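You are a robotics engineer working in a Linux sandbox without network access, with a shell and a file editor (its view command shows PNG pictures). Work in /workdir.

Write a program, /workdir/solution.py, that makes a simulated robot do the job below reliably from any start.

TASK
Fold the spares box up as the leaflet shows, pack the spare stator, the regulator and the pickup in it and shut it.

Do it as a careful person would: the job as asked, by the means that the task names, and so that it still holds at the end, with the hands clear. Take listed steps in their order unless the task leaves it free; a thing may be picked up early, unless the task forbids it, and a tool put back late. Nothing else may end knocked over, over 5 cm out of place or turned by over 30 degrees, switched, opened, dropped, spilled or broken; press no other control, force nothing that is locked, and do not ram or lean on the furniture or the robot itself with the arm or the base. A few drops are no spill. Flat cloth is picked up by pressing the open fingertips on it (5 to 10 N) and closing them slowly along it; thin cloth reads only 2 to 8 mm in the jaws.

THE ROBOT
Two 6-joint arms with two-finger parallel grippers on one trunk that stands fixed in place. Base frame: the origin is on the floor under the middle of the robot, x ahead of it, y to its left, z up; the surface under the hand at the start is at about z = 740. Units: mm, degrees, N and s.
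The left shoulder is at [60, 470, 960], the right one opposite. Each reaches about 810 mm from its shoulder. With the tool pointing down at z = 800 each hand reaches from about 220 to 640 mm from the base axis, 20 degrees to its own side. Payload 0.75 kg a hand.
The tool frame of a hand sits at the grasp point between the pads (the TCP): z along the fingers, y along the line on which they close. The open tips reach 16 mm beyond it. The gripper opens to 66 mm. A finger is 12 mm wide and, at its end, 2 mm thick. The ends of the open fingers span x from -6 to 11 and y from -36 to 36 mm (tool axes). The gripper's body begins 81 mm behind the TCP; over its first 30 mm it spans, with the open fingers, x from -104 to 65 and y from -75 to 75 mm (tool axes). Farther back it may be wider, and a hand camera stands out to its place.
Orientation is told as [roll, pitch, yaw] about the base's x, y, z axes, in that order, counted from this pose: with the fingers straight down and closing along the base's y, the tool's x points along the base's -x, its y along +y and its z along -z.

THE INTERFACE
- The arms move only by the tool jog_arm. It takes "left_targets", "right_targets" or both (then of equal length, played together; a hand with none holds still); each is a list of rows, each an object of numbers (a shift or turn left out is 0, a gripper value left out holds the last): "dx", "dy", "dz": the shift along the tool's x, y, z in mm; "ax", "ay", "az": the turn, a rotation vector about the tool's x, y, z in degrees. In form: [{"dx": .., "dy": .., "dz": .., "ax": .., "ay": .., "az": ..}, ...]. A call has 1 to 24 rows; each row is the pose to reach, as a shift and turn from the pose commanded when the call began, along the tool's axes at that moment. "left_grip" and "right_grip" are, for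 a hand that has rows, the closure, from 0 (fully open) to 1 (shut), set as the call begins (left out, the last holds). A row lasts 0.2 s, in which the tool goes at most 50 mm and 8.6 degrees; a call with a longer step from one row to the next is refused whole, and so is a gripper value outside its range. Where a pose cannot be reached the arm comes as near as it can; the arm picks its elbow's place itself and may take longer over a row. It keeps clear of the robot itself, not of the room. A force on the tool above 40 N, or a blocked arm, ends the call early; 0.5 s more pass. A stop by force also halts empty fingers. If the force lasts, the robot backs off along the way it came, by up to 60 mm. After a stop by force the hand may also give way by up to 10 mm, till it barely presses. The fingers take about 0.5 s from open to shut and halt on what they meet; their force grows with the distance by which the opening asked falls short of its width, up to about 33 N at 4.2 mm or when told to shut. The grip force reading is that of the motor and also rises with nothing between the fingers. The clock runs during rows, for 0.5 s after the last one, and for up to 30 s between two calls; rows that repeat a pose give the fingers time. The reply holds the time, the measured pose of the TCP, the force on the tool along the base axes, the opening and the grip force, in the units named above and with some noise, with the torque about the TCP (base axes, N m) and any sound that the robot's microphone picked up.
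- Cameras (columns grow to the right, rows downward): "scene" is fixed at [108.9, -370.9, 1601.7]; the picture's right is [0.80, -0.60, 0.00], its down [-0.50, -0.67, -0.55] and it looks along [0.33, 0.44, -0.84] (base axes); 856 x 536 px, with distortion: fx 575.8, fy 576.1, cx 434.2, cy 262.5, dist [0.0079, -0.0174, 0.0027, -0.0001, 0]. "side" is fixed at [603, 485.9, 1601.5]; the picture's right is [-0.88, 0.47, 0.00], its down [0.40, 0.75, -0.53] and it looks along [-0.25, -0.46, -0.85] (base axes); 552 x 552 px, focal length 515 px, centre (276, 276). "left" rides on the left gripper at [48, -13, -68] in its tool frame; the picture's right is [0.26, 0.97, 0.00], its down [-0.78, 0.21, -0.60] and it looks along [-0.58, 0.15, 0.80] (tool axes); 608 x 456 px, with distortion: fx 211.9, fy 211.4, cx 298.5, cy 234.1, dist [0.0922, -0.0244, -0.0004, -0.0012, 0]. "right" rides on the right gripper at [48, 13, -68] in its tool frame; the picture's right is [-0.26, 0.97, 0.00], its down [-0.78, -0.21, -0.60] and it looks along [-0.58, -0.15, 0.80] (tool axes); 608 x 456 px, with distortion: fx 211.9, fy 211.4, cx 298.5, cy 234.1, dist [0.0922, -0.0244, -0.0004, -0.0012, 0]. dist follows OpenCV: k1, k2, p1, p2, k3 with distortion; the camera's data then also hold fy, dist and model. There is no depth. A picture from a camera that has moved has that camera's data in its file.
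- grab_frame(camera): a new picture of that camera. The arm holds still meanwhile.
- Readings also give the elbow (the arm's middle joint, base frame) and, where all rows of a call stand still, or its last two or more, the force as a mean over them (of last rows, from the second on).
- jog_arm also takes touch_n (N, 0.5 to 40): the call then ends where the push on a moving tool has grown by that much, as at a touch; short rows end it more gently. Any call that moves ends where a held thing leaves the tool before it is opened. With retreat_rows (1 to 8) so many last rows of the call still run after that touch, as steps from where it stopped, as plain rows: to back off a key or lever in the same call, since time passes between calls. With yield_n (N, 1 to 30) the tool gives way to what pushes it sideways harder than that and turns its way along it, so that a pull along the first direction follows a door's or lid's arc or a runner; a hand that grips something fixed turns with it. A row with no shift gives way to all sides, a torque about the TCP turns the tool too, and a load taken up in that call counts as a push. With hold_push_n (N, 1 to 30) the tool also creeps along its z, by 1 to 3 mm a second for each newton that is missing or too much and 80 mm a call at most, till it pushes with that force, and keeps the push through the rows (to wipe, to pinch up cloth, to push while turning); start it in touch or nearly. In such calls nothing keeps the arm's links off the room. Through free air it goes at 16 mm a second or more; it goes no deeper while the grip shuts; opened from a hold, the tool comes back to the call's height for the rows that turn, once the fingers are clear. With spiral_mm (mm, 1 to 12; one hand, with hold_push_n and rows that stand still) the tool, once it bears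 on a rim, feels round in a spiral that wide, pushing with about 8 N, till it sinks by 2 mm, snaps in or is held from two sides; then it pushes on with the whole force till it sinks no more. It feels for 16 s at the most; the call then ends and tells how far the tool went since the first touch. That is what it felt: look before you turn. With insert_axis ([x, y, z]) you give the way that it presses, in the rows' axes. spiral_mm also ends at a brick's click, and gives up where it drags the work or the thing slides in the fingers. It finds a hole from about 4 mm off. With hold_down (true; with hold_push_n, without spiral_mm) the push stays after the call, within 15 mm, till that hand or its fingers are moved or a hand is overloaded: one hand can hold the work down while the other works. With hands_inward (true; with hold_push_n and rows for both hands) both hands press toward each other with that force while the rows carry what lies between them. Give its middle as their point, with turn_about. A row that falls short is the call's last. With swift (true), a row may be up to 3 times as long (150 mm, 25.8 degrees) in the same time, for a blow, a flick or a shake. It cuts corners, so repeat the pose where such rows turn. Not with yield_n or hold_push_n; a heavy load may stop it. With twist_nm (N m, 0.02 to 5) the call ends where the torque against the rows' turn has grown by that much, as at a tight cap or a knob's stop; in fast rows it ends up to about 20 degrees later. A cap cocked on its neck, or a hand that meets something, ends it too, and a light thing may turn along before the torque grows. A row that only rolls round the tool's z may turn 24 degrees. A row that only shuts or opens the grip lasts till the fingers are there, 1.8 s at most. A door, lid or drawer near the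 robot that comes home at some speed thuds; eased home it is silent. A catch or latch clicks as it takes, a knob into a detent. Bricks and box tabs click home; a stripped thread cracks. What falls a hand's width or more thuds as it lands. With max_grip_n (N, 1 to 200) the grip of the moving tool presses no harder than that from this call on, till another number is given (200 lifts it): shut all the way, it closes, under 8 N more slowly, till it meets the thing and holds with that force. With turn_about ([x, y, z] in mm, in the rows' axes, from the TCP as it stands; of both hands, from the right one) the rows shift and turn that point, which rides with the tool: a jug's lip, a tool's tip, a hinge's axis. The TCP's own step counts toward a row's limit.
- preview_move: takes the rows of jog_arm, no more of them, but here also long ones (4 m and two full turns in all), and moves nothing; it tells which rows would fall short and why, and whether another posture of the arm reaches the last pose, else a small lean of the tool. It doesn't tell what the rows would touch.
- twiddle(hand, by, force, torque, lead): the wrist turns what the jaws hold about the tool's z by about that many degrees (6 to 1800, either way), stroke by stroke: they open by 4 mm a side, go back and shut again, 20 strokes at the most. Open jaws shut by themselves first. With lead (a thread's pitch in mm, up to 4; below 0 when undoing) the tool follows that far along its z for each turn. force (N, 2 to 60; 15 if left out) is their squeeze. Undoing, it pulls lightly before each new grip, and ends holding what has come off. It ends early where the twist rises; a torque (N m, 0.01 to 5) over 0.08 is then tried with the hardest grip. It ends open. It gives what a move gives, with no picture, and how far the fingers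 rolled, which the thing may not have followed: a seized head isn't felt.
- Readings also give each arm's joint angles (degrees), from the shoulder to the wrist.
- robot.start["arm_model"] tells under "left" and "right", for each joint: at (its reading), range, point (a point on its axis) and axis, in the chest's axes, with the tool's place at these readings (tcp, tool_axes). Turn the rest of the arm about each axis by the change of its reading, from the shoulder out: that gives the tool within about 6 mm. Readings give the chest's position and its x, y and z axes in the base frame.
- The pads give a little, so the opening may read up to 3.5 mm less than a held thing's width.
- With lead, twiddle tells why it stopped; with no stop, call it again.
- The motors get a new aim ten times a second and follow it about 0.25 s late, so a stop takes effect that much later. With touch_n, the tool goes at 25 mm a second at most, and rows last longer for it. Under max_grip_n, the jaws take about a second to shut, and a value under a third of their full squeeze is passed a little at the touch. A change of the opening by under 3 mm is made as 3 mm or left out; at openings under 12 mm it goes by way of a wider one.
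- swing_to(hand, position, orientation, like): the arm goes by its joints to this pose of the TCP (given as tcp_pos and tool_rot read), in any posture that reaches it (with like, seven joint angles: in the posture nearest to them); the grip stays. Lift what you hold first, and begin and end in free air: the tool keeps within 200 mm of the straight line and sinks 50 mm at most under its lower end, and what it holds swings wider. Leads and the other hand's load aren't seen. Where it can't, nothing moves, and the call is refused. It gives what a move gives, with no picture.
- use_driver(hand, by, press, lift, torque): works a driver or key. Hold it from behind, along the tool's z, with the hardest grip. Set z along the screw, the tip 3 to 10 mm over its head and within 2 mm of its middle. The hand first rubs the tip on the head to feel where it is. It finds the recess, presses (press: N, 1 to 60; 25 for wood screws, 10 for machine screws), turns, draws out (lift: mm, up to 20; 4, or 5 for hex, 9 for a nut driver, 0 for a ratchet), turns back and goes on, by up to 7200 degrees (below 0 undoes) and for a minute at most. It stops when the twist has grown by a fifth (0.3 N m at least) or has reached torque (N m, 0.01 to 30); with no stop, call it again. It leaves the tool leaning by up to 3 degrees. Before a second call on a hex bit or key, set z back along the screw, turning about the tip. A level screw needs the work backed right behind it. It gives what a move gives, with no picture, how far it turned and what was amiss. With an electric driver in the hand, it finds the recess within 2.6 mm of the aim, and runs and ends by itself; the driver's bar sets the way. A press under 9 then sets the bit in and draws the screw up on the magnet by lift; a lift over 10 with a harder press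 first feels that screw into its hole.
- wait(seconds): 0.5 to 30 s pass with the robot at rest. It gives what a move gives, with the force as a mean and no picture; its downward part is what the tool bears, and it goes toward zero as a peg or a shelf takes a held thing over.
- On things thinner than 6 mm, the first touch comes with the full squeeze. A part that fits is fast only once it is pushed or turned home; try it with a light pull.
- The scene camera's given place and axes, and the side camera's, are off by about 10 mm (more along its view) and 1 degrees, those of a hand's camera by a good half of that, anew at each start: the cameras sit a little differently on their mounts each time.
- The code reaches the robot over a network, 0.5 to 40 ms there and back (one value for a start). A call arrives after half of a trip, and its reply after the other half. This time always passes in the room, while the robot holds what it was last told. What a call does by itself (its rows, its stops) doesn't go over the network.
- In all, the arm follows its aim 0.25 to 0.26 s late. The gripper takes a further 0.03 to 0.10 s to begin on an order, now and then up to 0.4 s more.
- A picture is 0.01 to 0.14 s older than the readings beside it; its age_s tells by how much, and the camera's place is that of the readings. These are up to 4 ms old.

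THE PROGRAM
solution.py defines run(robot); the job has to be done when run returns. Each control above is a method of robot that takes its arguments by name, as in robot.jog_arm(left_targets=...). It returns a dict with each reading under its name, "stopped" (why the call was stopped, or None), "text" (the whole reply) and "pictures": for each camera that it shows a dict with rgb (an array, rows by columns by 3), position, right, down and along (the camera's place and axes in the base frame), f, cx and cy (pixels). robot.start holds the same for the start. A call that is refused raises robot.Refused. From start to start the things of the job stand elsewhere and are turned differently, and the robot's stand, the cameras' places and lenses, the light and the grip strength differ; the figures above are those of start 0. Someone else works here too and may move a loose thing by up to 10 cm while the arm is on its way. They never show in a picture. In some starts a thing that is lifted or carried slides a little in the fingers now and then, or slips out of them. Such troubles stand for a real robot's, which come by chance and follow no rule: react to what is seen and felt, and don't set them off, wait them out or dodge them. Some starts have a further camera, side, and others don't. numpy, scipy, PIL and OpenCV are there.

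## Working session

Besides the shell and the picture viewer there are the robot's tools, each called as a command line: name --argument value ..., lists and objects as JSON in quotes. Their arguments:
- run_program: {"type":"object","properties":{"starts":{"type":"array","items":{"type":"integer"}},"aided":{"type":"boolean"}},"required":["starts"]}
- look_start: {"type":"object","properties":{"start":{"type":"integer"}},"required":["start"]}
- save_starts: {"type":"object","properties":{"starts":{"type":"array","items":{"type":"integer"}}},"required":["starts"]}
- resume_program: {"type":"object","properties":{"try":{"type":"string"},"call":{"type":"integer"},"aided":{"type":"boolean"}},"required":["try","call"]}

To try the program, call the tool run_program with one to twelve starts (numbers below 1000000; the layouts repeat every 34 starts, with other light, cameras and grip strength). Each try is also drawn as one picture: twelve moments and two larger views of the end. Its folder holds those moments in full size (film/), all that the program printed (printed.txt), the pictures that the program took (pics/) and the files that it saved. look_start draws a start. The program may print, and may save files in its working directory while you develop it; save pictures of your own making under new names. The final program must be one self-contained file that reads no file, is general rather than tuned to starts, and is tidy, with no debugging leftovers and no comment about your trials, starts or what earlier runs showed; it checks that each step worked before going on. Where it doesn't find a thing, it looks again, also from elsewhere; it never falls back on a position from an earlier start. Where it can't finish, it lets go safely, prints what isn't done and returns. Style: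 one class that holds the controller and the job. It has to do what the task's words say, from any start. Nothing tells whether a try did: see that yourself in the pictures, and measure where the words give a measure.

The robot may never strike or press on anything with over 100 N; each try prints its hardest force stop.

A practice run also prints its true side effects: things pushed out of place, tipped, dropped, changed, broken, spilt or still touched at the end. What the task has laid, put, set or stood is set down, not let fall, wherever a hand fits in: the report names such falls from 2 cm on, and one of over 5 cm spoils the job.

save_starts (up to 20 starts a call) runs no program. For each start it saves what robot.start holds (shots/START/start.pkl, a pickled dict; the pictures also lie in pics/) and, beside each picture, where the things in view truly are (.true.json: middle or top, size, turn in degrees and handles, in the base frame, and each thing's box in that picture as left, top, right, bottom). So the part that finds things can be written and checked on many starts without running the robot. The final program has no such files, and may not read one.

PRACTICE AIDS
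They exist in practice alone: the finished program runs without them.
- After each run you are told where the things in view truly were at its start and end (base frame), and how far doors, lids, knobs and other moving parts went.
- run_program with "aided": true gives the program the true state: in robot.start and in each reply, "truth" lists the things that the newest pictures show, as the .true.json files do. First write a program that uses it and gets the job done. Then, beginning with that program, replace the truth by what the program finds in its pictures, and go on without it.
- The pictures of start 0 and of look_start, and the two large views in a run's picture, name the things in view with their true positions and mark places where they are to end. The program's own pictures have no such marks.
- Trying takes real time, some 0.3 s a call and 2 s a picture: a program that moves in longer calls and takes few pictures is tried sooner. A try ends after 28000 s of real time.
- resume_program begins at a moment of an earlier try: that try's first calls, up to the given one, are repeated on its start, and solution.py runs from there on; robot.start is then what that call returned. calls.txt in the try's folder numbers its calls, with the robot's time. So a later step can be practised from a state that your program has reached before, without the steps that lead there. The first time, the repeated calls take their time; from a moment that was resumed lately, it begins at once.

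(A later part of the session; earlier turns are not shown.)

View /workdir/m102b.png

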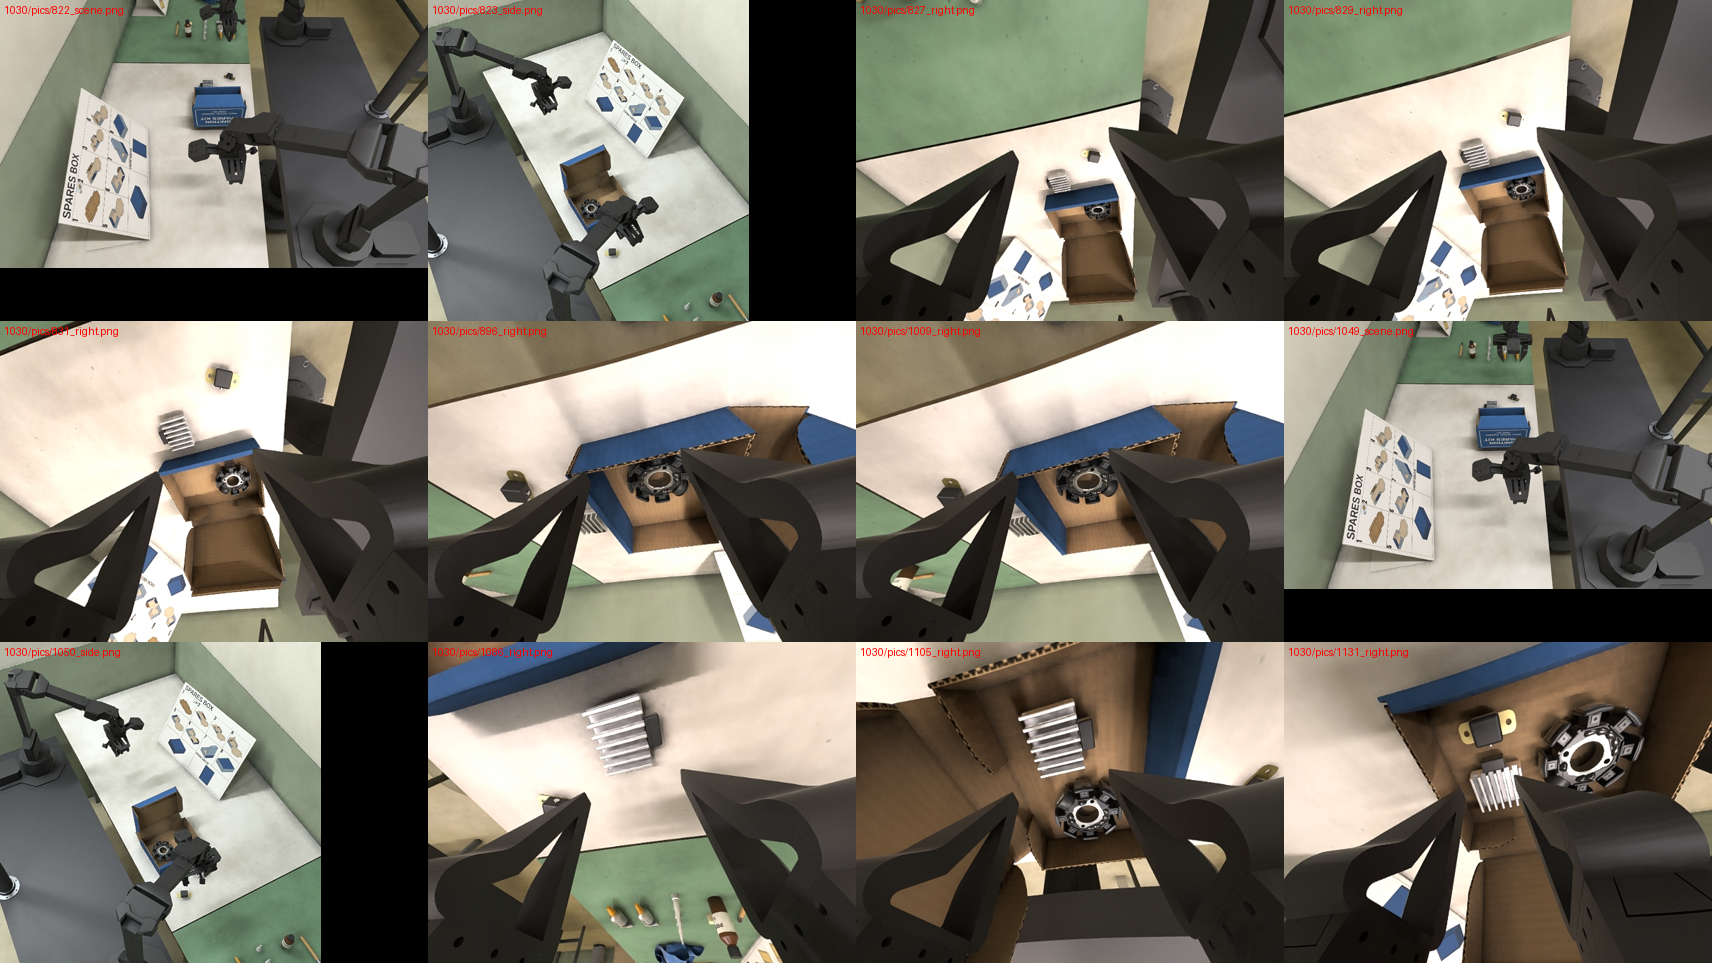

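```bash
cd /workdir && cat dev/cc_parts.py; cat rm.sh; cat dev/g0.py; cat build.py; ls
```

```text
    # ------------------------------------------------------------------ seeing the parts and the table

    @classmethod
    def solids(cls, part):
        """A part as upright prisms, lowest first: outline, foot, top, and the colours of sides and top."""
        def block(x, y, width, depth):
            return np.array([(-1, -1), (1, -1), (1, 1), (-1, 1)]) * (width / 2, depth / 2) + (x, y)

        def disc(radius):
            return radius * np.array([cls.turn([0, 0, a])[:2, 0] for a in range(0, 360, 15)])

        if part == "stator":
            poles = [block(32, 0, 14, 19) @ cls.turn([0, 0, a])[:2, :2] for a in range(0, 360, 45)]
            return ([(disc(27), 0, 22, 0.13, 0.13)] + [(pole, 0, 22, 0.2, 0.16) for pole in poles]
                    + [(disc(19), 18, 18, 0.45, 0.45), (disc(13), 18, 18, None, None)])
        if part == "regulator":
            return ([(block(0, 5, 56, 44), 0, 8, 0.55, 0.45), (block(0, -23, 23, 12), 1, 15, 0.15, 0.15)]
                    + [(block(8.2 * k, 5.5, 2.5, 45), 8, 22, 0.5, 0.5) for k in range(-3, 4)]
                    + [(block(8.2 * k, 5.5, 2.8, 45), 22, 22, 1.0, 1.0) for k in range(-3, 4)])
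        brass = (0.6, 0.56, 0.28)
        return [(block(0, 0, 52, 18), 0, 2, brass, brass), (block(0, 0, 24, 22), 2, 21, 0.15, 0.15)]

    def outline(self, part, yaw, above=0.0):
        """The corners of what a part that is turned by yaw has above a height."""
        corners = np.vstack([solid[0] for solid in self.solids(part) if solid[2] > above])
        return corners @ self.turn([0, 0, -yaw])[:2, :2]

    def clear_map(self, view, xs, ys, height):
        """A view's colours over a grid on the table, and where the view is clear of its own fingers."""
        pixels = self.table_map(view, xs, ys, height).astype(np.float32)
        valid = np.all((pixels > 1) & (pixels < np.array(view["light"].shape[::-1]) - 2), -1)
        if view["camera"] in self.HANDS:
            eye = self.camera_pose(view)
            points = np.stack(np.broadcast_arrays(xs[None], ys[:, None], self.TABLE + height), -1)
            rays = (points - eye[0]) @ eye[1]
            valid &= np.linalg.norm(rays[..., :2], axis=-1) < 1.8 * rays[..., 2]
            (shift, axes), errors = self.mount[view["camera"]], self.state[self.slot[view["camera"]][6:]]
            x, y, z = np.moveaxis(rays @ (self.turn(errors[3:]) @ axes).T, -1, 0)
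            ahead, beside, behind = shift + errors[:3] - (11, 0, self.TIP)
            passes_at = beside + y / np.maximum(z / -behind, -x / (ahead + 30))
            valid &= (x * behind < z * ahead) | (np.abs(passes_at) < view["width"] / 2 - 2) & (x > -1.3 * z)
        return cv2.remap(view["colour"].astype(np.float32), pixels[..., 0], pixels[..., 1], cv2.INTER_LINEAR), valid

    def parts_map(self, view, xs, ys):
        """A map at the parts' height, where it is clear, and where it shows the table or a loose part."""
        image, valid = self.clear_map(view, xs, ys, 12)
        red, green, blue = np.moveaxis(image + 0.01, -1, 0)
        card = valid & (red > 1.22 * blue)
        if card.sum() > 1500:
            card &= green < red * (np.median(green[card] / red[card]) + 0.09)
            plain = cv2.morphologyEx(np.uint8(valid & ~card & (blue < 1.6 * red)), cv2.MORPH_OPEN, np.ones((3, 3))) > 0
        else:
            plain = valid.copy()
        for part in self.packed:
            x, y, _ = self.places[part]
            plain &= np.hypot(xs[None] - x, ys[:, None] - y) > self.PARTS[part]["radius"] + 1
        return image, valid, plain & (xs > self.edge + 4) & (ys > self.end + 4)[:, None]

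    def draw_part(self, part, yaw, shine, eye, ground, shadow, half):
        """A part with its shadow as a camera at eye, counted from the part's foot, maps it on the table."""
        def fill(corners, colour):
            hull = cv2.convexHull(np.round((corners + half) * 32).astype(np.int32))
            cv2.fillConvexPoly(image, hull, np.broadcast_to(colour, 3).tolist(), shift=4)

        def seen(outline, z):
            return eye[:2] + (outline @ turn - eye[:2]) * (eye[2] - 12) / (eye[2] - z)

        image, turn = np.tile(np.float32(ground), (4 * half + 1, 4 * half + 1, 1)), self.turn([0, 0, -yaw])[:2, :2]
        fill(seen(self.outline(part, 0, 5), 0), shadow * ground)
        image = cv2.blur(cv2.blur(image, (25, 25)), (25, 25))
        for outline, foot, top, *colours in self.solids(part):
            for corners, colour in zip((np.r_[seen(outline, foot), seen(outline, top)], seen(outline, top)), colours):
                fill(corners, np.minimum(shine * np.array(colour), 1.05) if colour else shadow ** 2 * ground)
        return cv2.GaussianBlur(image, (0, 0), 0.8 + eye @ eye / eye[2] / 170)[::2, ::2]

    def match_part(self, view, part, spot, reach):
        """The likeness, x, y and yaw of a part that lies within reach of a spot."""
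        half = self.PARTS[part]["radius"] + 12
        grid = np.arange(-half - reach, half + reach + 1.0)
        image, valid, plain = self.parts_map(view, spot[0] + grid, spot[1] + grid)
        if valid[reach:-reach, reach:-reach].mean() < 0.8 or plain.sum() < 300:
            return 0.0, *spot[:2], 0.0
        if self.floor_under(spot) > self.TABLE:
            ground, shadow = np.array([0.62, 0.48, 0.34]), 1.0
        else:
            ground, shadow = np.median(image[plain & (image.mean(2) >= np.median(image[plain].mean(1)))], axis=0), 0.5
        image[~plain] = ground
        eye = self.camera_pose(view)[0]

        def with_detail(picture):
            return picture, picture - cv2.GaussianBlur(picture, (0, 0), 5)

        def match(x, y, yaw, shine, mask=None, within=np.inf):
            template = self.draw_part(part, yaw, shine, eye - (x, y, self.TABLE), ground, shadow, half)
            scores = sum(cv2.matchTemplate(*pair, cv2.TM_CCOEFF_NORMED, mask=mask) / 2
                         for pair in zip(layers, with_detail(template)))
            near = np.isfinite(scores) & (np.hypot(xs[None] - x, ys[:, None] - y) < within)
            _, score, _, (i, j) = cv2.minMaxLoc(np.where(near, scores, -1))
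            patch = image[j:j + len(template), i:i + len(template)]
            score -= 0.3 * max(0, abs(np.log(patch.std((0, 1)).mean() / template.std((0, 1)).mean() + 0.01)) - 0.3)
            return float(score), xs[i], ys[j], yaw, shine

        layers, xs, ys = with_detail(image), spot[0] + grid[half:-half], spot[1] + grid[half:-half]
        _, x, y, yaw, _ = max(match(*spot[:2], yaw, 1.25) for yaw in range(0, self.PARTS[part]["period"], 10))
        likeness, *best = max(match(x, y, yaw + turn, shine) for turn in range(-6, 7, 2) for shine in (0.9, 1.25, 1.7))
        # What lies beside a part must not pull the match off by a fin.
        silhouette = np.zeros((2 * half + 1, 2 * half + 1), np.uint8)
        cv2.fillConvexPoly(silhouette, cv2.convexHull(np.int32(self.outline(part, best[2]) + half)), 1)
        return likeness, *match(*best, cv2.dilate(silhouette, np.ones((17, 17), np.uint8)), 14)[1:4]

    def spot_parts(self, view):
        """Matches the parts with a view's dark or patterned spots. Yields a part, its likeness, x, y and yaw."""
        xs, ys = np.arange(200, 720, 2.0), np.arange(-650, 400, 2.0)
        image, valid, plain = self.parts_map(view, xs, ys)
        light = np.where(plain, image.max(2), np.percentile(image.max(2)[valid], 70))
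        ground = cv2.medianBlur(np.clip(200 * light, 0, 255).astype(np.uint8), 71) / 200
        dark = np.clip(0.88 - light / (ground + 0.01), 0, 0.25)
        contrast = cv2.morphologyEx(light, cv2.MORPH_GRADIENT, np.ones((3, 3))) / (ground + 0.01)
        pattern = np.clip(contrast - 0.1, 0, 0.25) * cv2.erode(np.uint8(plain), np.ones((5, 5)))
        marked = cv2.GaussianBlur((dark + pattern) / 2 * (ground > 0.4), (0, 0), 7)
        near = valid & (np.hypot(xs[None] - view["position"][0], ys[:, None] - view["position"][1]) < 330)
        peaks = np.argwhere((marked == cv2.dilate(marked, np.ones((25, 25)))) & (marked > 0.025) & near)
        for (j, i), part in itertools.product(sorted(peaks, key=lambda peak: -marked[tuple(peak)])[:8], self.PARTS):
            yield part, self.match_part(view, part, (xs[i], ys[j]), 30)

    @staticmethod
    def assign(matches):
        """Gives each part its best match, the clearest first, and no two the same spot."""
        found = {}
        for part, match in sorted(matches, key=lambda entry: -entry[1][0]):
            if part not in found and all(np.hypot(match[1] - m[1], match[2] - m[2]) > 40 for m in found.values()):
                found[part] = match
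        return found

    def map_table(self, views):
        """Finds the table's near edge and its right end, and the spots there where a part can be set aside."""
        xs, ys = np.arange(120, 660, 2.0), np.arange(-560, 60, 2.0)
        maps = [self.clear_map(view, xs, ys, 0) for view in views]
        white = np.any([valid & (np.ptp(image, axis=2) < 0.16 * image.mean(2)) & (image.mean(2) > 0.4)
                        for image, valid in maps], 0)
        blank = np.zeros(white.shape, np.uint8)
        for name, (p, R) in self.panel_frames().items():
            corners = (p + np.array(self.PANELS[name][3]) @ R[:, :2].T)[:, :2] - (xs[0], ys[0])
            cv2.fillConvexPoly(blank, np.round(corners / 2).astype(np.int32), 1)
        bare = (cv2.dilate(blank, np.ones((21, 21), np.uint8)) == 0) & (ys > -310)[:, None]
        steps = np.zeros((2, len(xs) - 8))
        for image, valid in maps:
            near, far, both = image[:, :-8], image[:, 8:], (valid & bare)[:, :-8] & (valid & bare)[:, 8:]
            lows = np.min([image[:, k:k - 8].mean(2) for k in range(8)], 0)
            change = np.maximum(np.abs(far - near).max(2), far.mean(2) - lows) / (far.mean(2) + 0.05)
            steps += [((change > 0.13) & both).sum(0), both.sum(0)]
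        stepped = (steps[0] > 0.75 * steps[1]) & (steps[1] > 20) & (xs[4:-4] < 360)
        self.edge = xs[:-8][stepped].max(initial=self.edge) + 2
        seen = np.any([valid for _, valid in maps], 0) & (xs > self.edge) & (xs < 560)
        self.end = ys[((white & seen).sum(1) < 0.2 * seen.sum(1)) & (ys < -280)].max(initial=self.end)
        inside = cv2.distanceTransform(np.uint8(np.pad(white & (xs > self.edge), 1)), cv2.DIST_L2, 3)[1:-1, 1:-1] * 2
        spots = [(x, y, inside[j, i]) for i, x in enumerate(xs) for j, y in enumerate(ys) if i % 5 == j % 5 == 0
                 and x > 290 and -415 < y < -245 and np.hypot(x - 60, y + 470) < 565]
        spots = np.array(spots)
        self.vacant = spots[spots[:, 2] >= min(48, np.percentile(spots[:, 2], 90)), :2]
#!/bin/bash
# rm.sh "RUN:first:last ..." [globals] [extra] : one resume program for several moments
python3 - "$1" "${2:-}" "${3:-pass}" <<'P'
import sys,pickle
L=[]
for w in sys.argv[1].split():
    r,a,b=w.split(':'); p=f'/workdir/runs/{r}/ck_{a}.pkl'; d=pickle.load(open(p,'rb'))
    L.append((d['job']['reading']['time_s'],d['job']['reading']['left_joint angles']+d['job']['reading']['right_joint angles'],p,int(a),int(b))); print(r,d['n'])
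open('dev/g1.py','w').write(f'''{sys.argv[2]}
def run(robot):
    _,_,p,a,b=min({L!r},key=lambda e:abs(e[0]-robot.start['time_s'])+np.abs(np.array(e[1])-(list(robot.start['left_joint angles'])+list(robot.start['right_joint angles']))).sum())
    print(p)
    j=Dev(robot,p)
    {sys.argv[3]}
    j.go(a,b)
''')
P
python3 build.py dev/g1.py
FILM=(); CAMS=('left',); PATIENCE=4
def run(robot):
    Dev(robot).go()
import sys
parts=[f'/workdir/dev/{n}.py' for n in 'a_head b_motion c_vision cc_parts d_fold e_pack f_job'.split()]
src=''.join(open(p).read() for p in parts)
open('/workdir/job.py','w').write(src)
if len(sys.argv)>1:
    if sys.argv[1]=='final': out=src+'\n\ndef run(robot):\n    SparesBoxJob(robot).work()\n'
    else: out=src+'\n'+open('/workdir/dev/x_dev.py').read()+'\n'+open(sys.argv[1]).read()
    open('/workdir/solution.py','w').write(out)
angs.py
blank.png
build.py
calfit.pkl
cl.py
dev
insp.pkl
job.py
layouts.pkl
leaf.png
leaf.py
lg.py
m.png
m101_end.png
m101_right.png
m101_right2.png
m101_scene.png
m102a.png
m102b.png
m2.png
m3.png
mont.py
old
ov.py
peek.py
pics
pr.sh
pv.py
queue.txt
rm.sh
rs.sh
runs
sheet.py
sheet0.png
sheet12.png
sheet24.png
shots
sm.sh
solution.py
st.py
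start0
sub.py
t1.py
t10.py
t11.py
t12.py
t13.py
t14.py
t15.py
t16.py
t17.py
t18.py
t19.py
t2.py
t20.py
t21.py
t22.py
t23.py
t24.py
t25.py
t26.py
t27.py
t28.py
t29.py
t3.py
t30.py
t31.py
t32.py
t33.py
t34.py
t35.py
t36.py
t37.py
t38.py
t39.py
t4.py
t40.py
t41.py
t42.py
t43.py
t44.py
t45.py
t46.py
t47.py
t48.py
t49.py
t5.py
t50.py
t51.py
t52.py
t53.py
t54.py
t55.py
t56.py
t57.py
t58.py
t59.py
t6.py
t7.py
t8.py
t9.py
tr.sh
util.py
wings.py
```

```bash
cd /workdir && cat dev/x_dev.py; cat t58.py; echo ----; cat t59.py; echo ----; cat lg.py; echo; cat util.py | head -60
```

```text
import pickle, os, time, sys, builtins
FILM=(); CAMS=('scene',); PATIENCE=4
def print(*a,**k):
    builtins.print(*a,**k)
    if 'file' not in k: builtins.print('>>',*a,file=open('trace.txt','a'))
np.set_printoptions(precision=1,suppress=True,linewidth=220)
class Spy:
    def __init__(s,robot): s.r=robot; s.start=robot.start; s.Refused=robot.Refused; s.n=0; s.log=[]; s.truth={}; s.job=None
    def __getattr__(s,name):
        f=getattr(s.r,name)
        def g(**kw):
            r=f(**kw); s.n+=1
            for t in r.get('truth') or []: s.truth[t['name'].replace('spares box ','')]=dict(t,call=s.n)
            s.log.append((s.n,name,kw,{k:v for k,v in r.items() if k not in('pictures','truth','text')},dict(s.job.command) if s.job else None))
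            if r.get('stopped') or 'short' in r['text'] or 'sound' in r['text'] or 'heard' in r['text']:
                s.job.log('   #',[l[:170] for l in r['text'].split('\n') if not l.startswith(('left_','right_','time','left joints','right joints','chest'))])
            return r
        return g
TN={'side-':'left side','side+':'right side','front ear-':'left front ear','front ear+':'right front ear','back ear-':'left back ear','back ear+':'right back ear','front':'front wall','top':'wall top','inner':'inner wall','back':'back wall','lid':'lid','wing-':'left lid wing','wing+':'right lid wing','flap':'lid flap'}
class Dev(SparesBoxJob):
    def __init__(s,robot,ck=None):
        spy=Spy(robot)
        if ck:
            d=pickle.load(open(ck,'rb'))
            if isinstance(d,tuple): d={'job':d[2],'n':d[0][-1][0],'truth':d[1][-1][4]}
            s.__dict__.update(d["job"]); s.failures=0; s.__dict__.setdefault('casts',{}); s.robot=spy; spy.n=d['n']; spy.truth=d['truth']; s.note({k:v for k,v in robot.start.items() if k!='pictures'})
        else: super().__init__(spy)
        spy.job=s; s.views=[]
    def ck(s,name):
        pickle.dump({'job':{k:v for k,v in s.__dict__.items() if k not in('robot','views')},'n':s.robot.n,'truth':s.robot.truth},open(f'ck_{name}.pkl','wb'))
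    def grab(s,cam):
        v=super().grab(cam)
        w={k:x for k,x in v.items() if k not in('colour','light','warm','kind')}; w['rgb']=cv2.imencode('.png',w['rgb'])[1]
        s.views.append((s.robot.n,w,s.state.copy(),s.cov.copy(),{k:dict(x) for k,x in s.robot.truth.items()},{h:s.reading[h+'_width'] for h in s.HANDS}))
        return v
    def dump(s): pickle.dump((s.robot.log,s.views,{k:v for k,v in s.__dict__.items() if k not in('robot','views')}),open('log.pkl','wb'))
    def T(s,*cams,tag=''):
        for c in cams or ('scene',): s.grab(c)
        t=s.robot.truth; b=t.get('spares box',{})
        print('T',s.robot.n,tag,'box',b.get('centre'),b.get('yaw'),b.get('tilt'),' '.join(f"{k}={t[v]['now']:.0f}{'' if t[v]['call']>s.robot.n-len(cams or [1]) else '?'}" for k,v in TN.items() if v in t and abs(t[v]['now'])>.5 and s.changed(k,t[v]['now'])))
    def changed(s,k,a):
        d=s.__dict__.setdefault('shown',{}); c=abs(d.get(k,0)-a)>1.5
        if c: d[k]=a
        return c
    def H(s,h,tag='',side=0):
        print('H',s.robot.n,tag,h,'tip',s.tip(h,side),'miss',s.level_frame()[1].T@s.miss(h),'F',s.level_frame()[1].T@s.reading[h+'_contact_force'],'w',s.reading[h+'_width'])
    def log(s,*a):
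        with open('trace.txt','a') as f: print(s.robot.n,*a,file=f)
    def where(s):
        f=sys._getframe(2); o=[]
        while f and len(o)<2:
            if f.f_code.co_name not in('move','drive','grip','send','travel','look','measure','<lambda>'): o.append(f'{f.f_code.co_name}:{f.f_lineno}')
            f=f.f_back
        return '<'.join(o)
    def tru(s,ks):
        t=s.robot.truth; return ' '.join(f"{k}={s.angle(k):.0f}/{t[TN[k]]['now']:.0f}" if TN[k] in t else f"{k}={s.angle(k):.0f}" for k in ks)
    def fit(s,*a,**k):
        r=super().fit(*a,**k); s.last=(int(r['count']),round(r['share'],2)); return r
    def measure(s,views,creases,shifted):
        ok=super().measure(views,creases,shifted); b=s.robot.truth.get('spares box',{})
        s.log('L',s.where(),'' if ok else 'FAILED',len(views),*s.last,s.place(),b.get('centre',[0,0])[:2],b.get('yaw'),s.tru(creases))
        return ok
    def move(s,paths,*a,**k):
        super().move(paths,*a,**k); w=s.where()
        if w.split(':')[0] in('rise','approach'): return
        A=s.level_frame()[1].T
        for h in paths: s.log('  ',w,h[0],'tip',s.tip(h),'miss',A@s.miss(h),'F',(A@s.reading[h+'_contact_force']).round(),'w',s.reading[h+'_width'])
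        if w.split(':')[0] in FILM:
            for c in CAMS: s.grab(c)
            t=s.robot.truth; b=t.get('spares box',{})
            s.log('     T',b.get('centre'),b.get('yaw'),b.get('tilt'),' '.join(f"{k}={t[v]['now']:.0f}" for k,v in TN.items() if v in t and s.changed(k,t[v]['now'])))
    def part_truth(s,k,m):
        c=s.robot.truth.get({'stator':'spare stator'}.get(k,k))
        if not c: return f'{k} {m[0]:.2f} {np.array(m[1:])}'
        p=max(s.PARTS[k]['period'],2)
        return f"{k} {m[0]:.2f} {np.array(m[1:3]).round()} err {m[1]-c['centre'][0]:.0f},{m[2]-c['centre'][1]:.0f},{(m[3]-c['yaw']+p/2)%p-p/2:.0f} tilt {c['tilt']}"
    def assign(s,matches):
        r=super().assign(matches); s.log('S',' | '.join(s.part_truth(k,m) for k,m in r.items())); return r
    def match_part(s,view,part,spot,reach):
        m=super().match_part(view,part,spot,reach)
        if reach==40: s.log('P',s.part_truth(part,m))
        return m
    def map_table(s,v):
        super().map_table(v); s.log('edge',s.edge,'vacant',len(s.vacant),s.vacant.min(0),s.vacant.max(0))
    def calibrate_mount(s,v):
        r=super().calibrate_mount(v); s.log('mount',r,s.state[s.slot[v['camera']][6:]]); return r
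    def let_go(s):
        s.log('LETGO',sys.exc_info()[1]); s.failures=s.__dict__.get('failures',0)+1
        if s.failures>PATIENCE: raise SystemError('enough')
        super().let_go()
    def go(s,first=0,last=99):
        try:
            for k,step in enumerate(s.steps()):
                if first<=k<=last:
                    s.ck(str(k)); s.log('=====',k,step[0],step[2:],s.reading['time_s'],time.strftime('%M:%S')); s.attempt(*step)
            s.ck('end'); print('DONE',s.robot.n)
        except (s.Unfinished,SystemError) as e: print('GAVE UP',k,e,s.robot.n)
        finally: s.dump()

    def shape(s,h,q):
        p,R,_,pts=s.forward(h,q); w=s.reading[h+'_width']/2
        B=[((-37,-75,-100),(15,75,-73)),((45,-25,-110),(65,25,-72)),((-104,-30,-140),(-60,30,-93)),((-60,-35,-165),(50,35,-100)),((-28,-30,-225),(28,30,-165))]
        for g in (1,-1):
            for (x0,x1,y0,y1,z0,z1) in ((-6,10,0,7,2,16),(-15,16,0,15,-18,2),(-25,20,2,26,-45,-18),(-30,20,4,36,-73,-45)):
                a,b=sorted((g*(w+y0),g*(w+y1))); B.append(((x0,a,z0),(x1,b,z1)))
        B=np.array(B,float); t=np.stack(np.meshgrid(*[np.linspace(0,1,4)]*3),-1).reshape(-1,3)
        P=(B[:,0,None]+t*(B[:,1]-B[:,0])[:,None]).reshape(-1,3)@R.T+p
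        return p,R,B,P,pts
    def clear(s,courses):
        out={}
        n=len(next(iter(courses.values())))
        for k in sorted({*range(0,n,2),n-1}):
            S={h:s.shape(h,(courses[h][k] if h in courses else s.joints(h))+s.offsets(h)) for h in s.HANDS}
            for h in s.HANDS:
                p,R,B,P,pts=S[h]; L=(S[s.other(h)][3]-p)@R
                d=np.maximum(B[:,0,None]-L,L-B[:,1,None]); d=np.where(d.max(2)>0,np.linalg.norm(np.maximum(d,0),axis=2),d.max(2))
                out['hands']=min(out.get('hands',999),d.min())
                if h in courses:
                    out['plat']=min(out.get('plat',999),np.maximum(P[:,0]-179,P[:,2]-848).min())
                    body=P[:320]; out['table']=min(out.get('table',999),body[:,2].min()-740-10)
                    for nme,(fp,fR) in s.panel_frames().items():
                        F=s.faces[nme]; out['card']=min(out.get('card',999),(((body-fp)@fR)@F[:,:3].T-F[:,3]).max(1).min())
                    out['joint']=min(out.get('joint',999),3*np.min(np.minimum(courses[h][k]-s.links[h]['limits'][:,0],s.links[h]['limits'][:,1]-courses[h][k])))
        return {k:round(v) for k,v in out.items() if v<10}
    def drive(s,courses,*a,**k):
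        c={k:v for k,v in s.clear(courses).items() if k!='card' or s.__dict__.get('cardwarn')}
        if c: s.log('   !',s.where(),list(courses),c)
        return super().drive(courses,*a,**k)
    def queue(s):
        L=open('/workdir/queue.txt').read().split('\n'); open('/workdir/queue.txt','w').write('\n'.join(L[1:])); print('CASE',L[0]); exec(L[0],{'j':s,'np':np,'G':globals()})
    def before(s,name,f,times=1):
        g=getattr(Dev,name); n=[times]
        def w(self,*a,**k):
            n[0]-=1
            if n[0]>=0: f()
            return g(self,*a,**k)
        setattr(Dev,name,w)
    def off(s,u,v,yaw=0): s.state[s.slot['place']]+=s.force((u,v,0))+(0,0,yaw)
    def fail(s): raise s.Setback('test')
    def drops(s,**where):
        g=Dev.put
        def put(self,spot,R):
            part=self.carried[0]
            if part in where:
                u,v,h=where.pop(part); P=lambda u,v,h:self.grasp_pose(part,self.place()[:2]+self.force((u,v,0))[:2],R,h)
                self.move({'right':[self.grasp_pose(part,spot,R,66),P(u,v,66),P(u,v,h)]},step=15); self.grip('right',66); self.note(self.robot.wait(seconds=1)); self.grip('right',0); self.fail()
            g(self,spot,R)
        Dev.put=put
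    def fail_in(s,name,count):
        g=Dev.move; n=[count]
        def move(self,*a,**k):
            SparesBoxJob.move(self,*a,**k) if sys._getframe(1).f_code.co_name in('rise','approach') else g(self,*a,**k)
            if sys._getframe(1).f_code.co_name==name:
                n[0]-=1
                if n[0]==0: self.fail()
        Dev.move=move
import pickle,glob,numpy as np,re,sys
np.set_printoptions(precision=0,suppress=True,linewidth=200)
step=int(sys.argv[1])
for d in sorted(sum([glob.glob(f'runs/{p}*') for p in sys.argv[2:]],[])):
    try: log=pickle.load(open(d+'/log.pkl','rb'))[0]
    except Exception: continue
    t=open(d+'/trace.txt').read()
    marks=[(int(m[1]),int(m[2])) for m in re.finditer(r'^(\d+) ===== (\d+)',t,re.M)]+[(10**6,99)]
    L={n:(kw,r) for n,name,kw,r,c in log}
    for (a,k),(b,_) in zip(marks,marks[1:]):
        if k!=step: continue
        ns=[int(m[1]) for m in re.finditer(r'^(\d+)\s+raise_flap:1084',t,re.M) if a<int(m[1])<=b]
        for n in ns:
            print(d[-7:],n,' '.join(f"{np.linalg.norm(L[m][1]['right_contact_force']):.0f}{'!' if L[m][1].get('stopped') else ''}" for m in range(n-1,n+6) if 'right_contact_force' in L[m][1]),'|',np.array(L[n][1]['right_contact_force']),np.array(L[n+1][1]['right_contact_force']),np.array(L[n+2][1].get('right_contact_force',0)),'L',np.array(L[n+1][1]['left_contact_force']))
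----
import pickle,glob,numpy as np,sys
for d in sorted(glob.glob(f'runs/{sys.argv[1]}*')):
    t=pickle.load(open(d+'/ck_19.pkl','rb'))['truth']; b=t['spares box']; a=np.radians(b['yaw']); o=[]
    for k in('spare stator','regulator','pickup'):
        c=np.array(t[k]['centre'])-b['centre']; o.append(f"{k[-6:]} ({c[0]*np.cos(a)+c[1]*np.sin(a):.0f},{-c[0]*np.sin(a)+c[1]*np.cos(a):.0f},{c[2]:.0f}) tilt {t[k]['tilt']}")
    print(d[-3:],*o)
----
import pickle,cv2,numpy as np,glob,sys,importlib
import job
np.set_printoptions(precision=2,suppress=True,linewidth=200)
def load(run):
    d=(glob.glob(f'/workdir/runs/{run}') or sorted(glob.glob(f'/workdir/runs/{run}*')))[-1]
    log,views,dd=pickle.load(open(d+'/log.pkl','rb'))
    j=job.SparesBoxJob.__new__(job.SparesBoxJob); j.__dict__.update(dd); j.casts=dd.get("casts",{})
    return j,log,views
def view(j,rec):
    n,w,state,cov,truth,widths=rec
    p=dict(w); p['rgb']=cv2.imdecode(w['rgb'],1); q=p.get('q')
    v=j.prepare(p['camera'],p)
    if q is not None: v['q']=q; v['width']=widths[p['camera']]
    j.state=state.copy(); j.cov=cov.copy()
    return v
def survey_views(j,views):
    return [r for r in views if r[1]['camera']=='right' and abs(r[1]['position'][2]-1038)<25 and abs(r[1]['right'][0])>.8]

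import pickle,json,numpy as np,cv2,glob
from scipy.spatial.transform import Rotation as Rot
np.set_printoptions(precision=2,suppress=True,linewidth=200)
def load_start(i):
    s=pickle.load(open(f'/workdir/shots/{i}/start.pkl','rb'))
    T={}
    for f in glob.glob(f'/workdir/shots/{i}/pics/*.true.json'):
        for t in json.load(open(f))['things']: T[t['name']]=t
    return s,T
def load_pic(f):
    p=json.load(open(f[:-4]+'.json')); p['rgb']=cv2.imread(f)[:,:,::-1].copy()
    for k in ('position','right','down','along'): p[k]=np.array(p[k])
    return p
def proj(p,X):
    R=np.array([p['right'],p['down'],p['along']]); c=(X-p['position'])@R.T
    x,y=c[...,0]/c[...,2],c[...,1]/c[...,2]
    k1,k2,p1,p2,k3=p.get('dist',np.zeros(5)); r=x*x+y*y; g=1+k1*r+k2*r*r+k3*r**3
    return np.stack([p['f']*(x*g+2*p1*x*y+p2*(r+2*x*x))+p['cx'],p.get('fy',p['f'])*(y*g+p1*(r+2*y*y)+2*p2*x*y)+p['cy']],-1)
def box_pose(T):
    b=T['spares box']; c=np.array(b['centre']); a=np.radians(b['yaw'])
    if 'spares box lid' in T and 'spares box front wall' in T:
        d=np.array(T['spares box lid']['centre'])-T['spares box front wall']['centre']; a=np.arctan2(d[1],d[0])-np.pi/2
    return c,a
```

```bash
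cd /workdir && cat dev/a_head.py; grep -n "def " dev/b_motion.py dev/c_vision.py dev/d_fold.py; sed -n '/def grab/,/^$/p' dev/c_vision.py; sed -n '/def prepare/,/^$/p' dev/c_vision.py
```

```text
"""Folds the spares box from its flat blank, packs the three spares and shuts it.

Units are mm, degrees and N. The box frame has its origin on the table under the middle of the
floor, u across the blank, v along it toward the lid, and z up.
"""
import contextlib
import itertools

import cv2
import numpy as np
from scipy.ndimage import map_coordinates
from scipy.spatial.transform import Rotation


class SparesBoxJob:
    HANDS = ("left", "right")
    TABLE = 740.0
    CARD = 3.0
    TIP = 16.0
    DOWN = np.diag([-1.0, 1.0, -1.0])
    JOINTS = [0, 1, 3, 4, 5, 6]
    HAND_CORNERS = np.array([(x, side * y, z) for side in (-1, 1) for x, y, z in (
        (-30, 69, -45), (20, 69, -45), (-37, 75, -73), (15, 75, -73), (-37, 75, -100), (15, 75, -100),
        (65, 25, -72), (65, 25, -110), (-60, 30, -93), (-104, 30, -93), (-104, 30, -140))])

    # Panels of the blank: parent, a point on the crease, the crease's axis, convex outline.
    PANELS = {
        "floor": (None, None, None, [(-96.5, -76.6), (96.5, -76.6), (96.5, 76.8), (-96.5, 76.8)]),
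        "front": ("floor", (0, -76.6), (-1, 0), [(-96, -127.5), (96, -127.5), (96, -76.6), (-96, -76.6)]),
        "top": ("front", (0, -127.5), (-1, 0), [(-93, -134.4), (93, -134.4), (93, -127.5), (-93, -127.5)]),
        "inner": ("top", (0, -134.4), (-1, 0), [(-91, -183.2), (91, -183.2), (93, -134.4), (-93, -134.4)]),
        "back": ("floor", (0, 76.8), (1, 0), [(-96, 76.8), (96, 76.8), (96, 127.7), (-96, 127.7)]),
        "lid": ("back", (0, 127.7), (1, 0), [(-91.8, 127.7), (91.8, 127.7), (91.8, 271.1), (-91.8, 271.1)]),
        "flap": ("lid", (0, 271.1), (1, 0), [(-87, 271.1), (87, 271.1), (76, 313.3), (-76, 313.3)]),
    }
    for s, mark in ((1, "+"), (-1, "-")):
        for name, parent, point, axis, outline in (
                ("side", "floor", (96.5, 0), (0, -s), [(96.5, -73.2), (147.7, -73.2), (147.7, 73.2), (96.5, 73.2)]),
                ("front ear", "side" + mark, (0, -73.2), (-1, 0),
                 [(99.5, -132), (136, -132), (145.6, -113), (145.6, -73.2), (99.5, -73.2)]),
                ("back ear", "side" + mark, (0, 73.2), (1, 0),
                 [(99.5, 73.2), (145.6, 73.2), (145.6, 113), (136, 132), (99.5, 132)]),
                ("wing", "lid", (91.8, 0), (0, -s),
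                 [(91.8, 135), (103, 139), (114, 148), (125, 163), (135, 181), (135, 248.5), (91.8, 264.5)])):
            PANELS[name + mark] = (parent, (s * point[0], point[1]), axis, (np.array(outline) * (s, 1))[::s])
    del s, mark, name, parent, point, axis, outline
    CREASES = list(PANELS)[1:]

    # Parts: outer radius, the turn after which they look the same;
    # the ways round that the jaws can take them, their opening, the width that they then hold, the tips'
    # height and the grip's distance from the middle; their place in the box and the tool's yaw there.
    PARTS = {
        "stator": {"radius": 40, "period": 45, "grasps": range(-105, 180, 15), "open": 44, "held": (18, 34),
                   "height": 9, "offset": 25, "goal": (-38, 2), "yaw": -90},
        "regulator": {"radius": 38, "period": 360, "grasps": (0, 90, 180, 270), "open": 66, "held": (48, 62),
                      "height": 6, "offset": 0, "goal": (46, 14), "yaw": 0},
        "pickup": {"radius": 28, "period": 180, "grasps": (0, 90, 180, 270), "open": 66, "held": (15, 58),
                   "height": 7, "offset": 0, "goal": (44, -38), "yaw": -90},
    }

    class Unfinished(Exception):
        """A step that could not be done."""

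    class Setback(Exception):
        """A try at a step that went wrong."""

    def __init__(self, robot):
        self.robot = robot
        self.reading = dict(robot.start)
        self.arm = robot.start["arm_model"]
        self.links = {h: self.measure_links(h) for h in self.HANDS}
        self.mount = {h: self.camera_mount(h, robot.start["pictures"][h]) for h in self.HANDS}
        self.fixed_cameras = [c for c in robot.start["pictures"] if c not in self.HANDS]
        self.setup_model()
        self.setup_motion()
        self.clicks = 0
        self.holds = {}  # how a hand holds the box down
        self.bias = {h: np.zeros(3) for h in self.HANDS}  # where a fingertip last felt the table
        self.loose = {}  # the creases that the step in hand can change, with their ranges
        self.places = {}  # x, y and yaw of each part
        self.packed = set()
        self.carried = None  # the part in the right hand, and the pose in which it was gripped
        self.surveys = 0
        self.edge, self.end = 150.0, -560.0  # the x and y beyond which there is no table, near and at the right
        self.vacant = None  # the spots that are free for a part

    # ------------------------------------------------------------------ geometry

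    @staticmethod
    def turn(vector):
        """Rotation matrix of a rotation vector in degrees."""
        x, y, z = np.radians(np.asarray(vector, float))
        return cv2.Rodrigues(np.array([x, y, z]))[0]

    @staticmethod
    def turn_of(matrix):
        return Rotation.from_matrix(matrix).as_rotvec(degrees=True)

    @classmethod
    def tool(cls, yaw, tilt=0.0, toward=0.0):
        """Tool axes: fingers down, turned by yaw, then tilted so that they point toward an azimuth."""
        a = np.radians(toward)
        return cls.turn([tilt * np.sin(a), -tilt * np.cos(a), 0]) @ cls.turn([0, 0, yaw]) @ cls.DOWN

    @staticmethod
    def yaw_of(axes):
        return np.degrees(np.arctan2(-axes[0, 1], axes[1, 1]))

    def forward(self, hand, q):
        """TCP, tool axes, joint axes and joint places for the six joint angles q."""
        model = self.arm[hand]
        rot, shift, axes, points = np.eye(3), np.array([0.0, 0.0, 960.0]), [], []
        for angle, j in zip(q, self.JOINTS):
            axis, point = np.array(model["axis"][j]), np.array(model["point"][j])
            axes.append(rot @ axis)
            points.append(rot @ point + shift)
            step = self.turn(axis / np.linalg.norm(axis) * (angle - model["at"][j]))
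            shift = shift + rot @ (point - step @ point)
            rot = rot @ step
        return rot @ model["tcp"] + shift, rot @ np.array(model["tool_axes"]).T, np.array(axes), np.array(points)

    def jacobian(self, hand, q):
        p, R, axes, points = self.forward(hand, q)
        return p, R, np.vstack([np.radians(np.cross(axes, p - points).T), axes.T])

    def measure_links(self, hand):
        """The shoulder's place, the links' lengths and the arm's axes with all joints at zero."""
        tcp, axes, joint_axes, points = self.forward(hand, np.zeros(6))
        upper, fore = points[2] - points[1], points[4] - points[2]
        return {"shoulder": points[1], "upper": np.linalg.norm(upper), "fore": np.linalg.norm(fore),
                "hand": np.linalg.norm(tcp - points[4]), "axes": axes,
                "signs": np.round(joint_axes[np.arange(6), [2, 1, 1, 2, 1, 2]]),
                "lean": np.degrees([np.arctan2(upper[0], upper[2]), np.arctan2(fore[0], fore[2])]),
                "limits": np.array(self.arm[hand]["range"])[self.JOINTS]}

    def inverse(self, hand, pose, near=None):
        """Joint angles for a pose, and the room in degrees that the tightest joint has left."""
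        links = self.links[hand]
        wrist = pose[0] - links["hand"] * pose[1][:, 2] - links["shoulder"]
        a, b, span = links["upper"], links["fore"], np.linalg.norm(wrist)
        reach = min(span, a + b - 0.01)
        azimuth = np.degrees(np.arctan2(wrist[1], wrist[0]))
        upper = np.degrees(np.arccos(wrist[2] / span) - np.arccos((a * a + reach * reach - b * b) / (2 * a * reach)))
        bend = np.degrees(np.arccos((reach * reach - a * a - b * b) / (2 * a * b)))
        shoulder, pitch = upper - links["lean"][0], upper + bend - links["lean"][1]
        rest = (self.turn([0, 0, azimuth]) @ self.turn([0, pitch, 0])).T @ pose[1] @ links["axes"].T
        flex = np.degrees(np.arccos(np.clip(rest[2, 2], -1, 1)))
        roll, spin = np.degrees([np.arctan2(rest[1, 2], rest[0, 2]), np.arctan2(rest[2, 1], -rest[2, 0])])
        options = [(np.array([azimuth, shoulder, pitch - shoulder, roll + flip, flex * (1 - flip / 90), spin + flip])
                    * links["signs"] + 180) % 360 - 180 for flip in (0, 180)]
        if near is None:
            q = min(options, key=lambda q: abs(q[3]) + 100 * (q[4] < 0))
        else:
            q = min((near + (q - near + 180) % 360 - 180 for q in options), key=lambda q: np.abs(q - near).sum())
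        return q, min(np.min(q - links["limits"][:, 0]), np.min(links["limits"][:, 1] - q), (a + b - 8 - span) / 2)

    def joints(self, hand):
        return np.array(self.reading[hand + "_joint angles"])[self.JOINTS]

    def read_pose(self, hand):
        rot = Rotation.from_euler("xyz", self.reading[hand + "_tool_rot"], degrees=True).as_matrix()
        return np.array(self.reading[hand + "_tcp_pos"], float), rot @ self.DOWN

    def corrected(self, hand, pose, q, offsets):
        """The pose to which the joints' offsets carry a pose that is read at the angles q."""
        p0, R0 = self.forward(hand, q)[:2]
        p1, R1 = self.forward(hand, q + offsets)[:2]
        return pose[0] + p1 - p0, R1 @ R0.T @ pose[1]

    def pose(self, hand):
        """Where the TCP truly is."""
        return self.corrected(hand, self.read_pose(hand), self.joints(hand), self.state[self.slot[hand]][:6])

dev/b_motion.py:6:    def setup_motion(self):
dev/b_motion.py:16:    def between(self, a, b, share):
dev/b_motion.py:19:    def gap(self, a, b):
dev/b_motion.py:23:    def note(self, reply):
dev/b_motion.py:28:    def offsets(self, hand):
dev/b_motion.py:31:    def aimed(self, hand):
dev/b_motion.py:35:    def lead(self, hand, q, way, push):
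dev/b_motion.py:43:    def send(self, rows, **options):
dev/b_motion.py:61:    def drive(self, courses, push=None, free=False, rest=0, **options):
dev/b_motion.py:85:    def joint_miss(self, hand):
dev/b_motion.py:88:    def subdivide(self, starts, paths, step, turn):
dev/b_motion.py:100:    def solve(self, hand, pose, near=None):
dev/b_motion.py:106:    def move(self, paths, step=8.0, **options):
dev/b_motion.py:116:    def travel(self, targets, **options):
dev/b_motion.py:124:    def rise(self, hand, height):
dev/b_motion.py:135:    def park(self, hand, R=None):
dev/b_motion.py:146:    def approach(self, hand, pose, height=90):
dev/b_motion.py:159:    def miss(self, hand):
dev/b_motion.py:164:    def effort(self, hand):
dev/b_motion.py:169:    def settle(self, *hands, within=1.0):
dev/b_motion.py:184:    def synchronise(self, hand):
dev/b_motion.py:192:    def grip(self, hand, width, **options):
dev/b_motion.py:196:    def level_frame(self):
dev/b_motion.py:199:    def at(self, point, R, side=0.0):
dev/b_motion.py:204:    def tip(self, hand, side=0.0):
dev/b_motion.py:209:    def force(self, vector):
dev/c_vision.py:3:    def setup_model(self):
dev/c_vision.py:30:    def box_frame(self, state=None):
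dev/c_vision.py:34:    def panel_frames(self, state=None):
dev/c_vision.py:46:    def place_marks(self, marks, state):
dev/c_vision.py:52:    def camera_mount(self, hand, picture):
dev/c_vision.py:58:    def white_point(rgb, spread):
dev/c_vision.py:66:    def prepare(self, camera, picture):
dev/c_vision.py:86:    def grab(self, camera):
dev/c_vision.py:89:    def camera_pose(self, view, state=None, jitter=np.zeros(6)):
dev/c_vision.py:101:    def project(view, eye, points):
dev/c_vision.py:113:    def rays(view, eye, pixels):
dev/c_vision.py:120:    def sample(image, pixels, outside=0.0):
dev/c_vision.py:123:    def cast(self, frames, origin, rays):
dev/c_vision.py:138:    def find_edges(self, view, state, jitter, reach):
dev/c_vision.py:180:    def fit(self, views, reaches=(12, 8, 5, 3, 2, 1.5), guess=None):
dev/c_vision.py:223:    def scan(self, views, states):
dev/c_vision.py:251:    def varied(self, slots, values):
dev/c_vision.py:257:    def loosen(self, slots, spreads):
dev/c_vision.py:263:    def table_map(self, view, xs, ys, height=0.0):
dev/c_vision.py:268:    def search_box(self, views, yaws):
dev/c_vision.py:292:    def fingertip_pixels(self, view):
dev/c_vision.py:312:    def calibrate_mount(self, view):
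dev/c_vision.py:321:        def predict(errors):
dev/d_fold.py:6:    def angle(self, crease):
dev/d_fold.py:9:    def other(self, hand):
dev/d_fold.py:12:    def place(self):
dev/d_fold.py:16:    def measure(self, views, creases, shifted):
dev/d_fold.py:30:    def guess_creases(self, views, creases):
dev/d_fold.py:38:    def search(self, views, creases):
dev/d_fold.py:51:    def look(self, creases=None, cameras=None, shifted=(4, 4, 2), anywhere=False):
dev/d_fold.py:61:    def relocate(self):
dev/d_fold.py:73:    def touch_down(self, hand, point, R, side=0.0, within=1.5):
dev/d_fold.py:86:    def bear(self, hand, down, across=(0, 0)):
dev/d_fold.py:95:    def hold(self, hand, u, v, tilt=28.0, narrow=False, turned=0.0, alone=True):
dev/d_fold.py:111:    def drag(self, goal):
dev/d_fold.py:113:        def fingertips():
dev/d_fold.py:117:        def carried(pose, place):
dev/d_fold.py:142:    def flap_frame(self, hinge, outward):
dev/d_fold.py:146:        def point(distance, lift, angle):
dev/d_fold.py:152:    def start_flap(self, hand, hinge, outward, length, R, force, top, overhang=0.0):
dev/d_fold.py:178:    def raise_flap(self, hand, hinge, outward, length, R, ajar, over, lean=0.0):
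dev/d_fold.py:184:        def pose(a, half=12.0):
dev/d_fold.py:192:        def push(a, force=4.5):
dev/d_fold.py:221:    def panel_point(self, panel, point, **angles):
dev/d_fold.py:229:    def fold_ear(self, hand, ear, over):
dev/d_fold.py:234:        def pose(angle, lean, above=0.0):
dev/d_fold.py:257:    def shift(self, hand, goal):
dev/d_fold.py:270:    def bring_near(self, goal, reach, turn):
dev/d_fold.py:288:    def tow(self, goal):
dev/d_fold.py:311:    def over_front(self, v, z, tilt, side=21.5):
dev/d_fold.py:315:    def raise_front(self, hand):
dev/d_fold.py:334:    def arc(self, hand, first, last, hinge, push):
dev/d_fold.py:342:    def roll_front(self, hand):
dev/d_fold.py:353:    def lock_front(self, hand):
dev/d_fold.py:364:    def behind(self, point):
dev/d_fold.py:368:    def lift_lid(self, hand, upright):
dev/d_fold.py:379:    def raise_back(self, hand):
    def grab(self, camera):
        return self.prepare(camera, self.robot.grab_frame(camera=camera)["pictures"][camera])

    def prepare(self, camera, picture):
        """Adds to a picture the arm's posture and the channels in which the card stands out."""
        view = dict(picture, camera=camera)
        view["axes"] = np.array([picture["right"], picture["down"], picture["along"]], float).T
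        if camera in self.HANDS:
            view["q"], view["width"] = self.joints(camera), self.reading[camera + "_width"]
        rgb = cv2.GaussianBlur(picture["rgb"].astype(np.float32), (0, 0), 0.7)
        exposed = rgb[::2, ::2][rgb[::2, ::2].mean(2) < 250]
        if camera not in self.casts:
            red, _, blue = self.white_point(exposed, 0.42)
            self.casts[camera] = np.array([2 * red, red + blue, 2 * blue]) / (red + blue)
        white = self.white_point(exposed / self.casts[camera], 0.22) * self.casts[camera]
        white *= max(1, 0.8 * np.percentile(rgb.mean(2), 98) / white.mean())
        view["colour"] = rgb = np.minimum(rgb / white, max(1, 255 / white.max()))
        view["light"] = rgb.mean(2)
        view["warm"] = warm = (rgb[..., 0] - rgb[..., 2]) / (rgb.sum(2) + 0.12)
        view["kind"] = np.select([(warm > 0.08) & (view["light"] > 0.1), warm < -0.1,
                                  (np.abs(warm) < 0.06) & (view["light"] > 0.42)], [1, -1, 0], 2).astype(np.int8)
        return view
```

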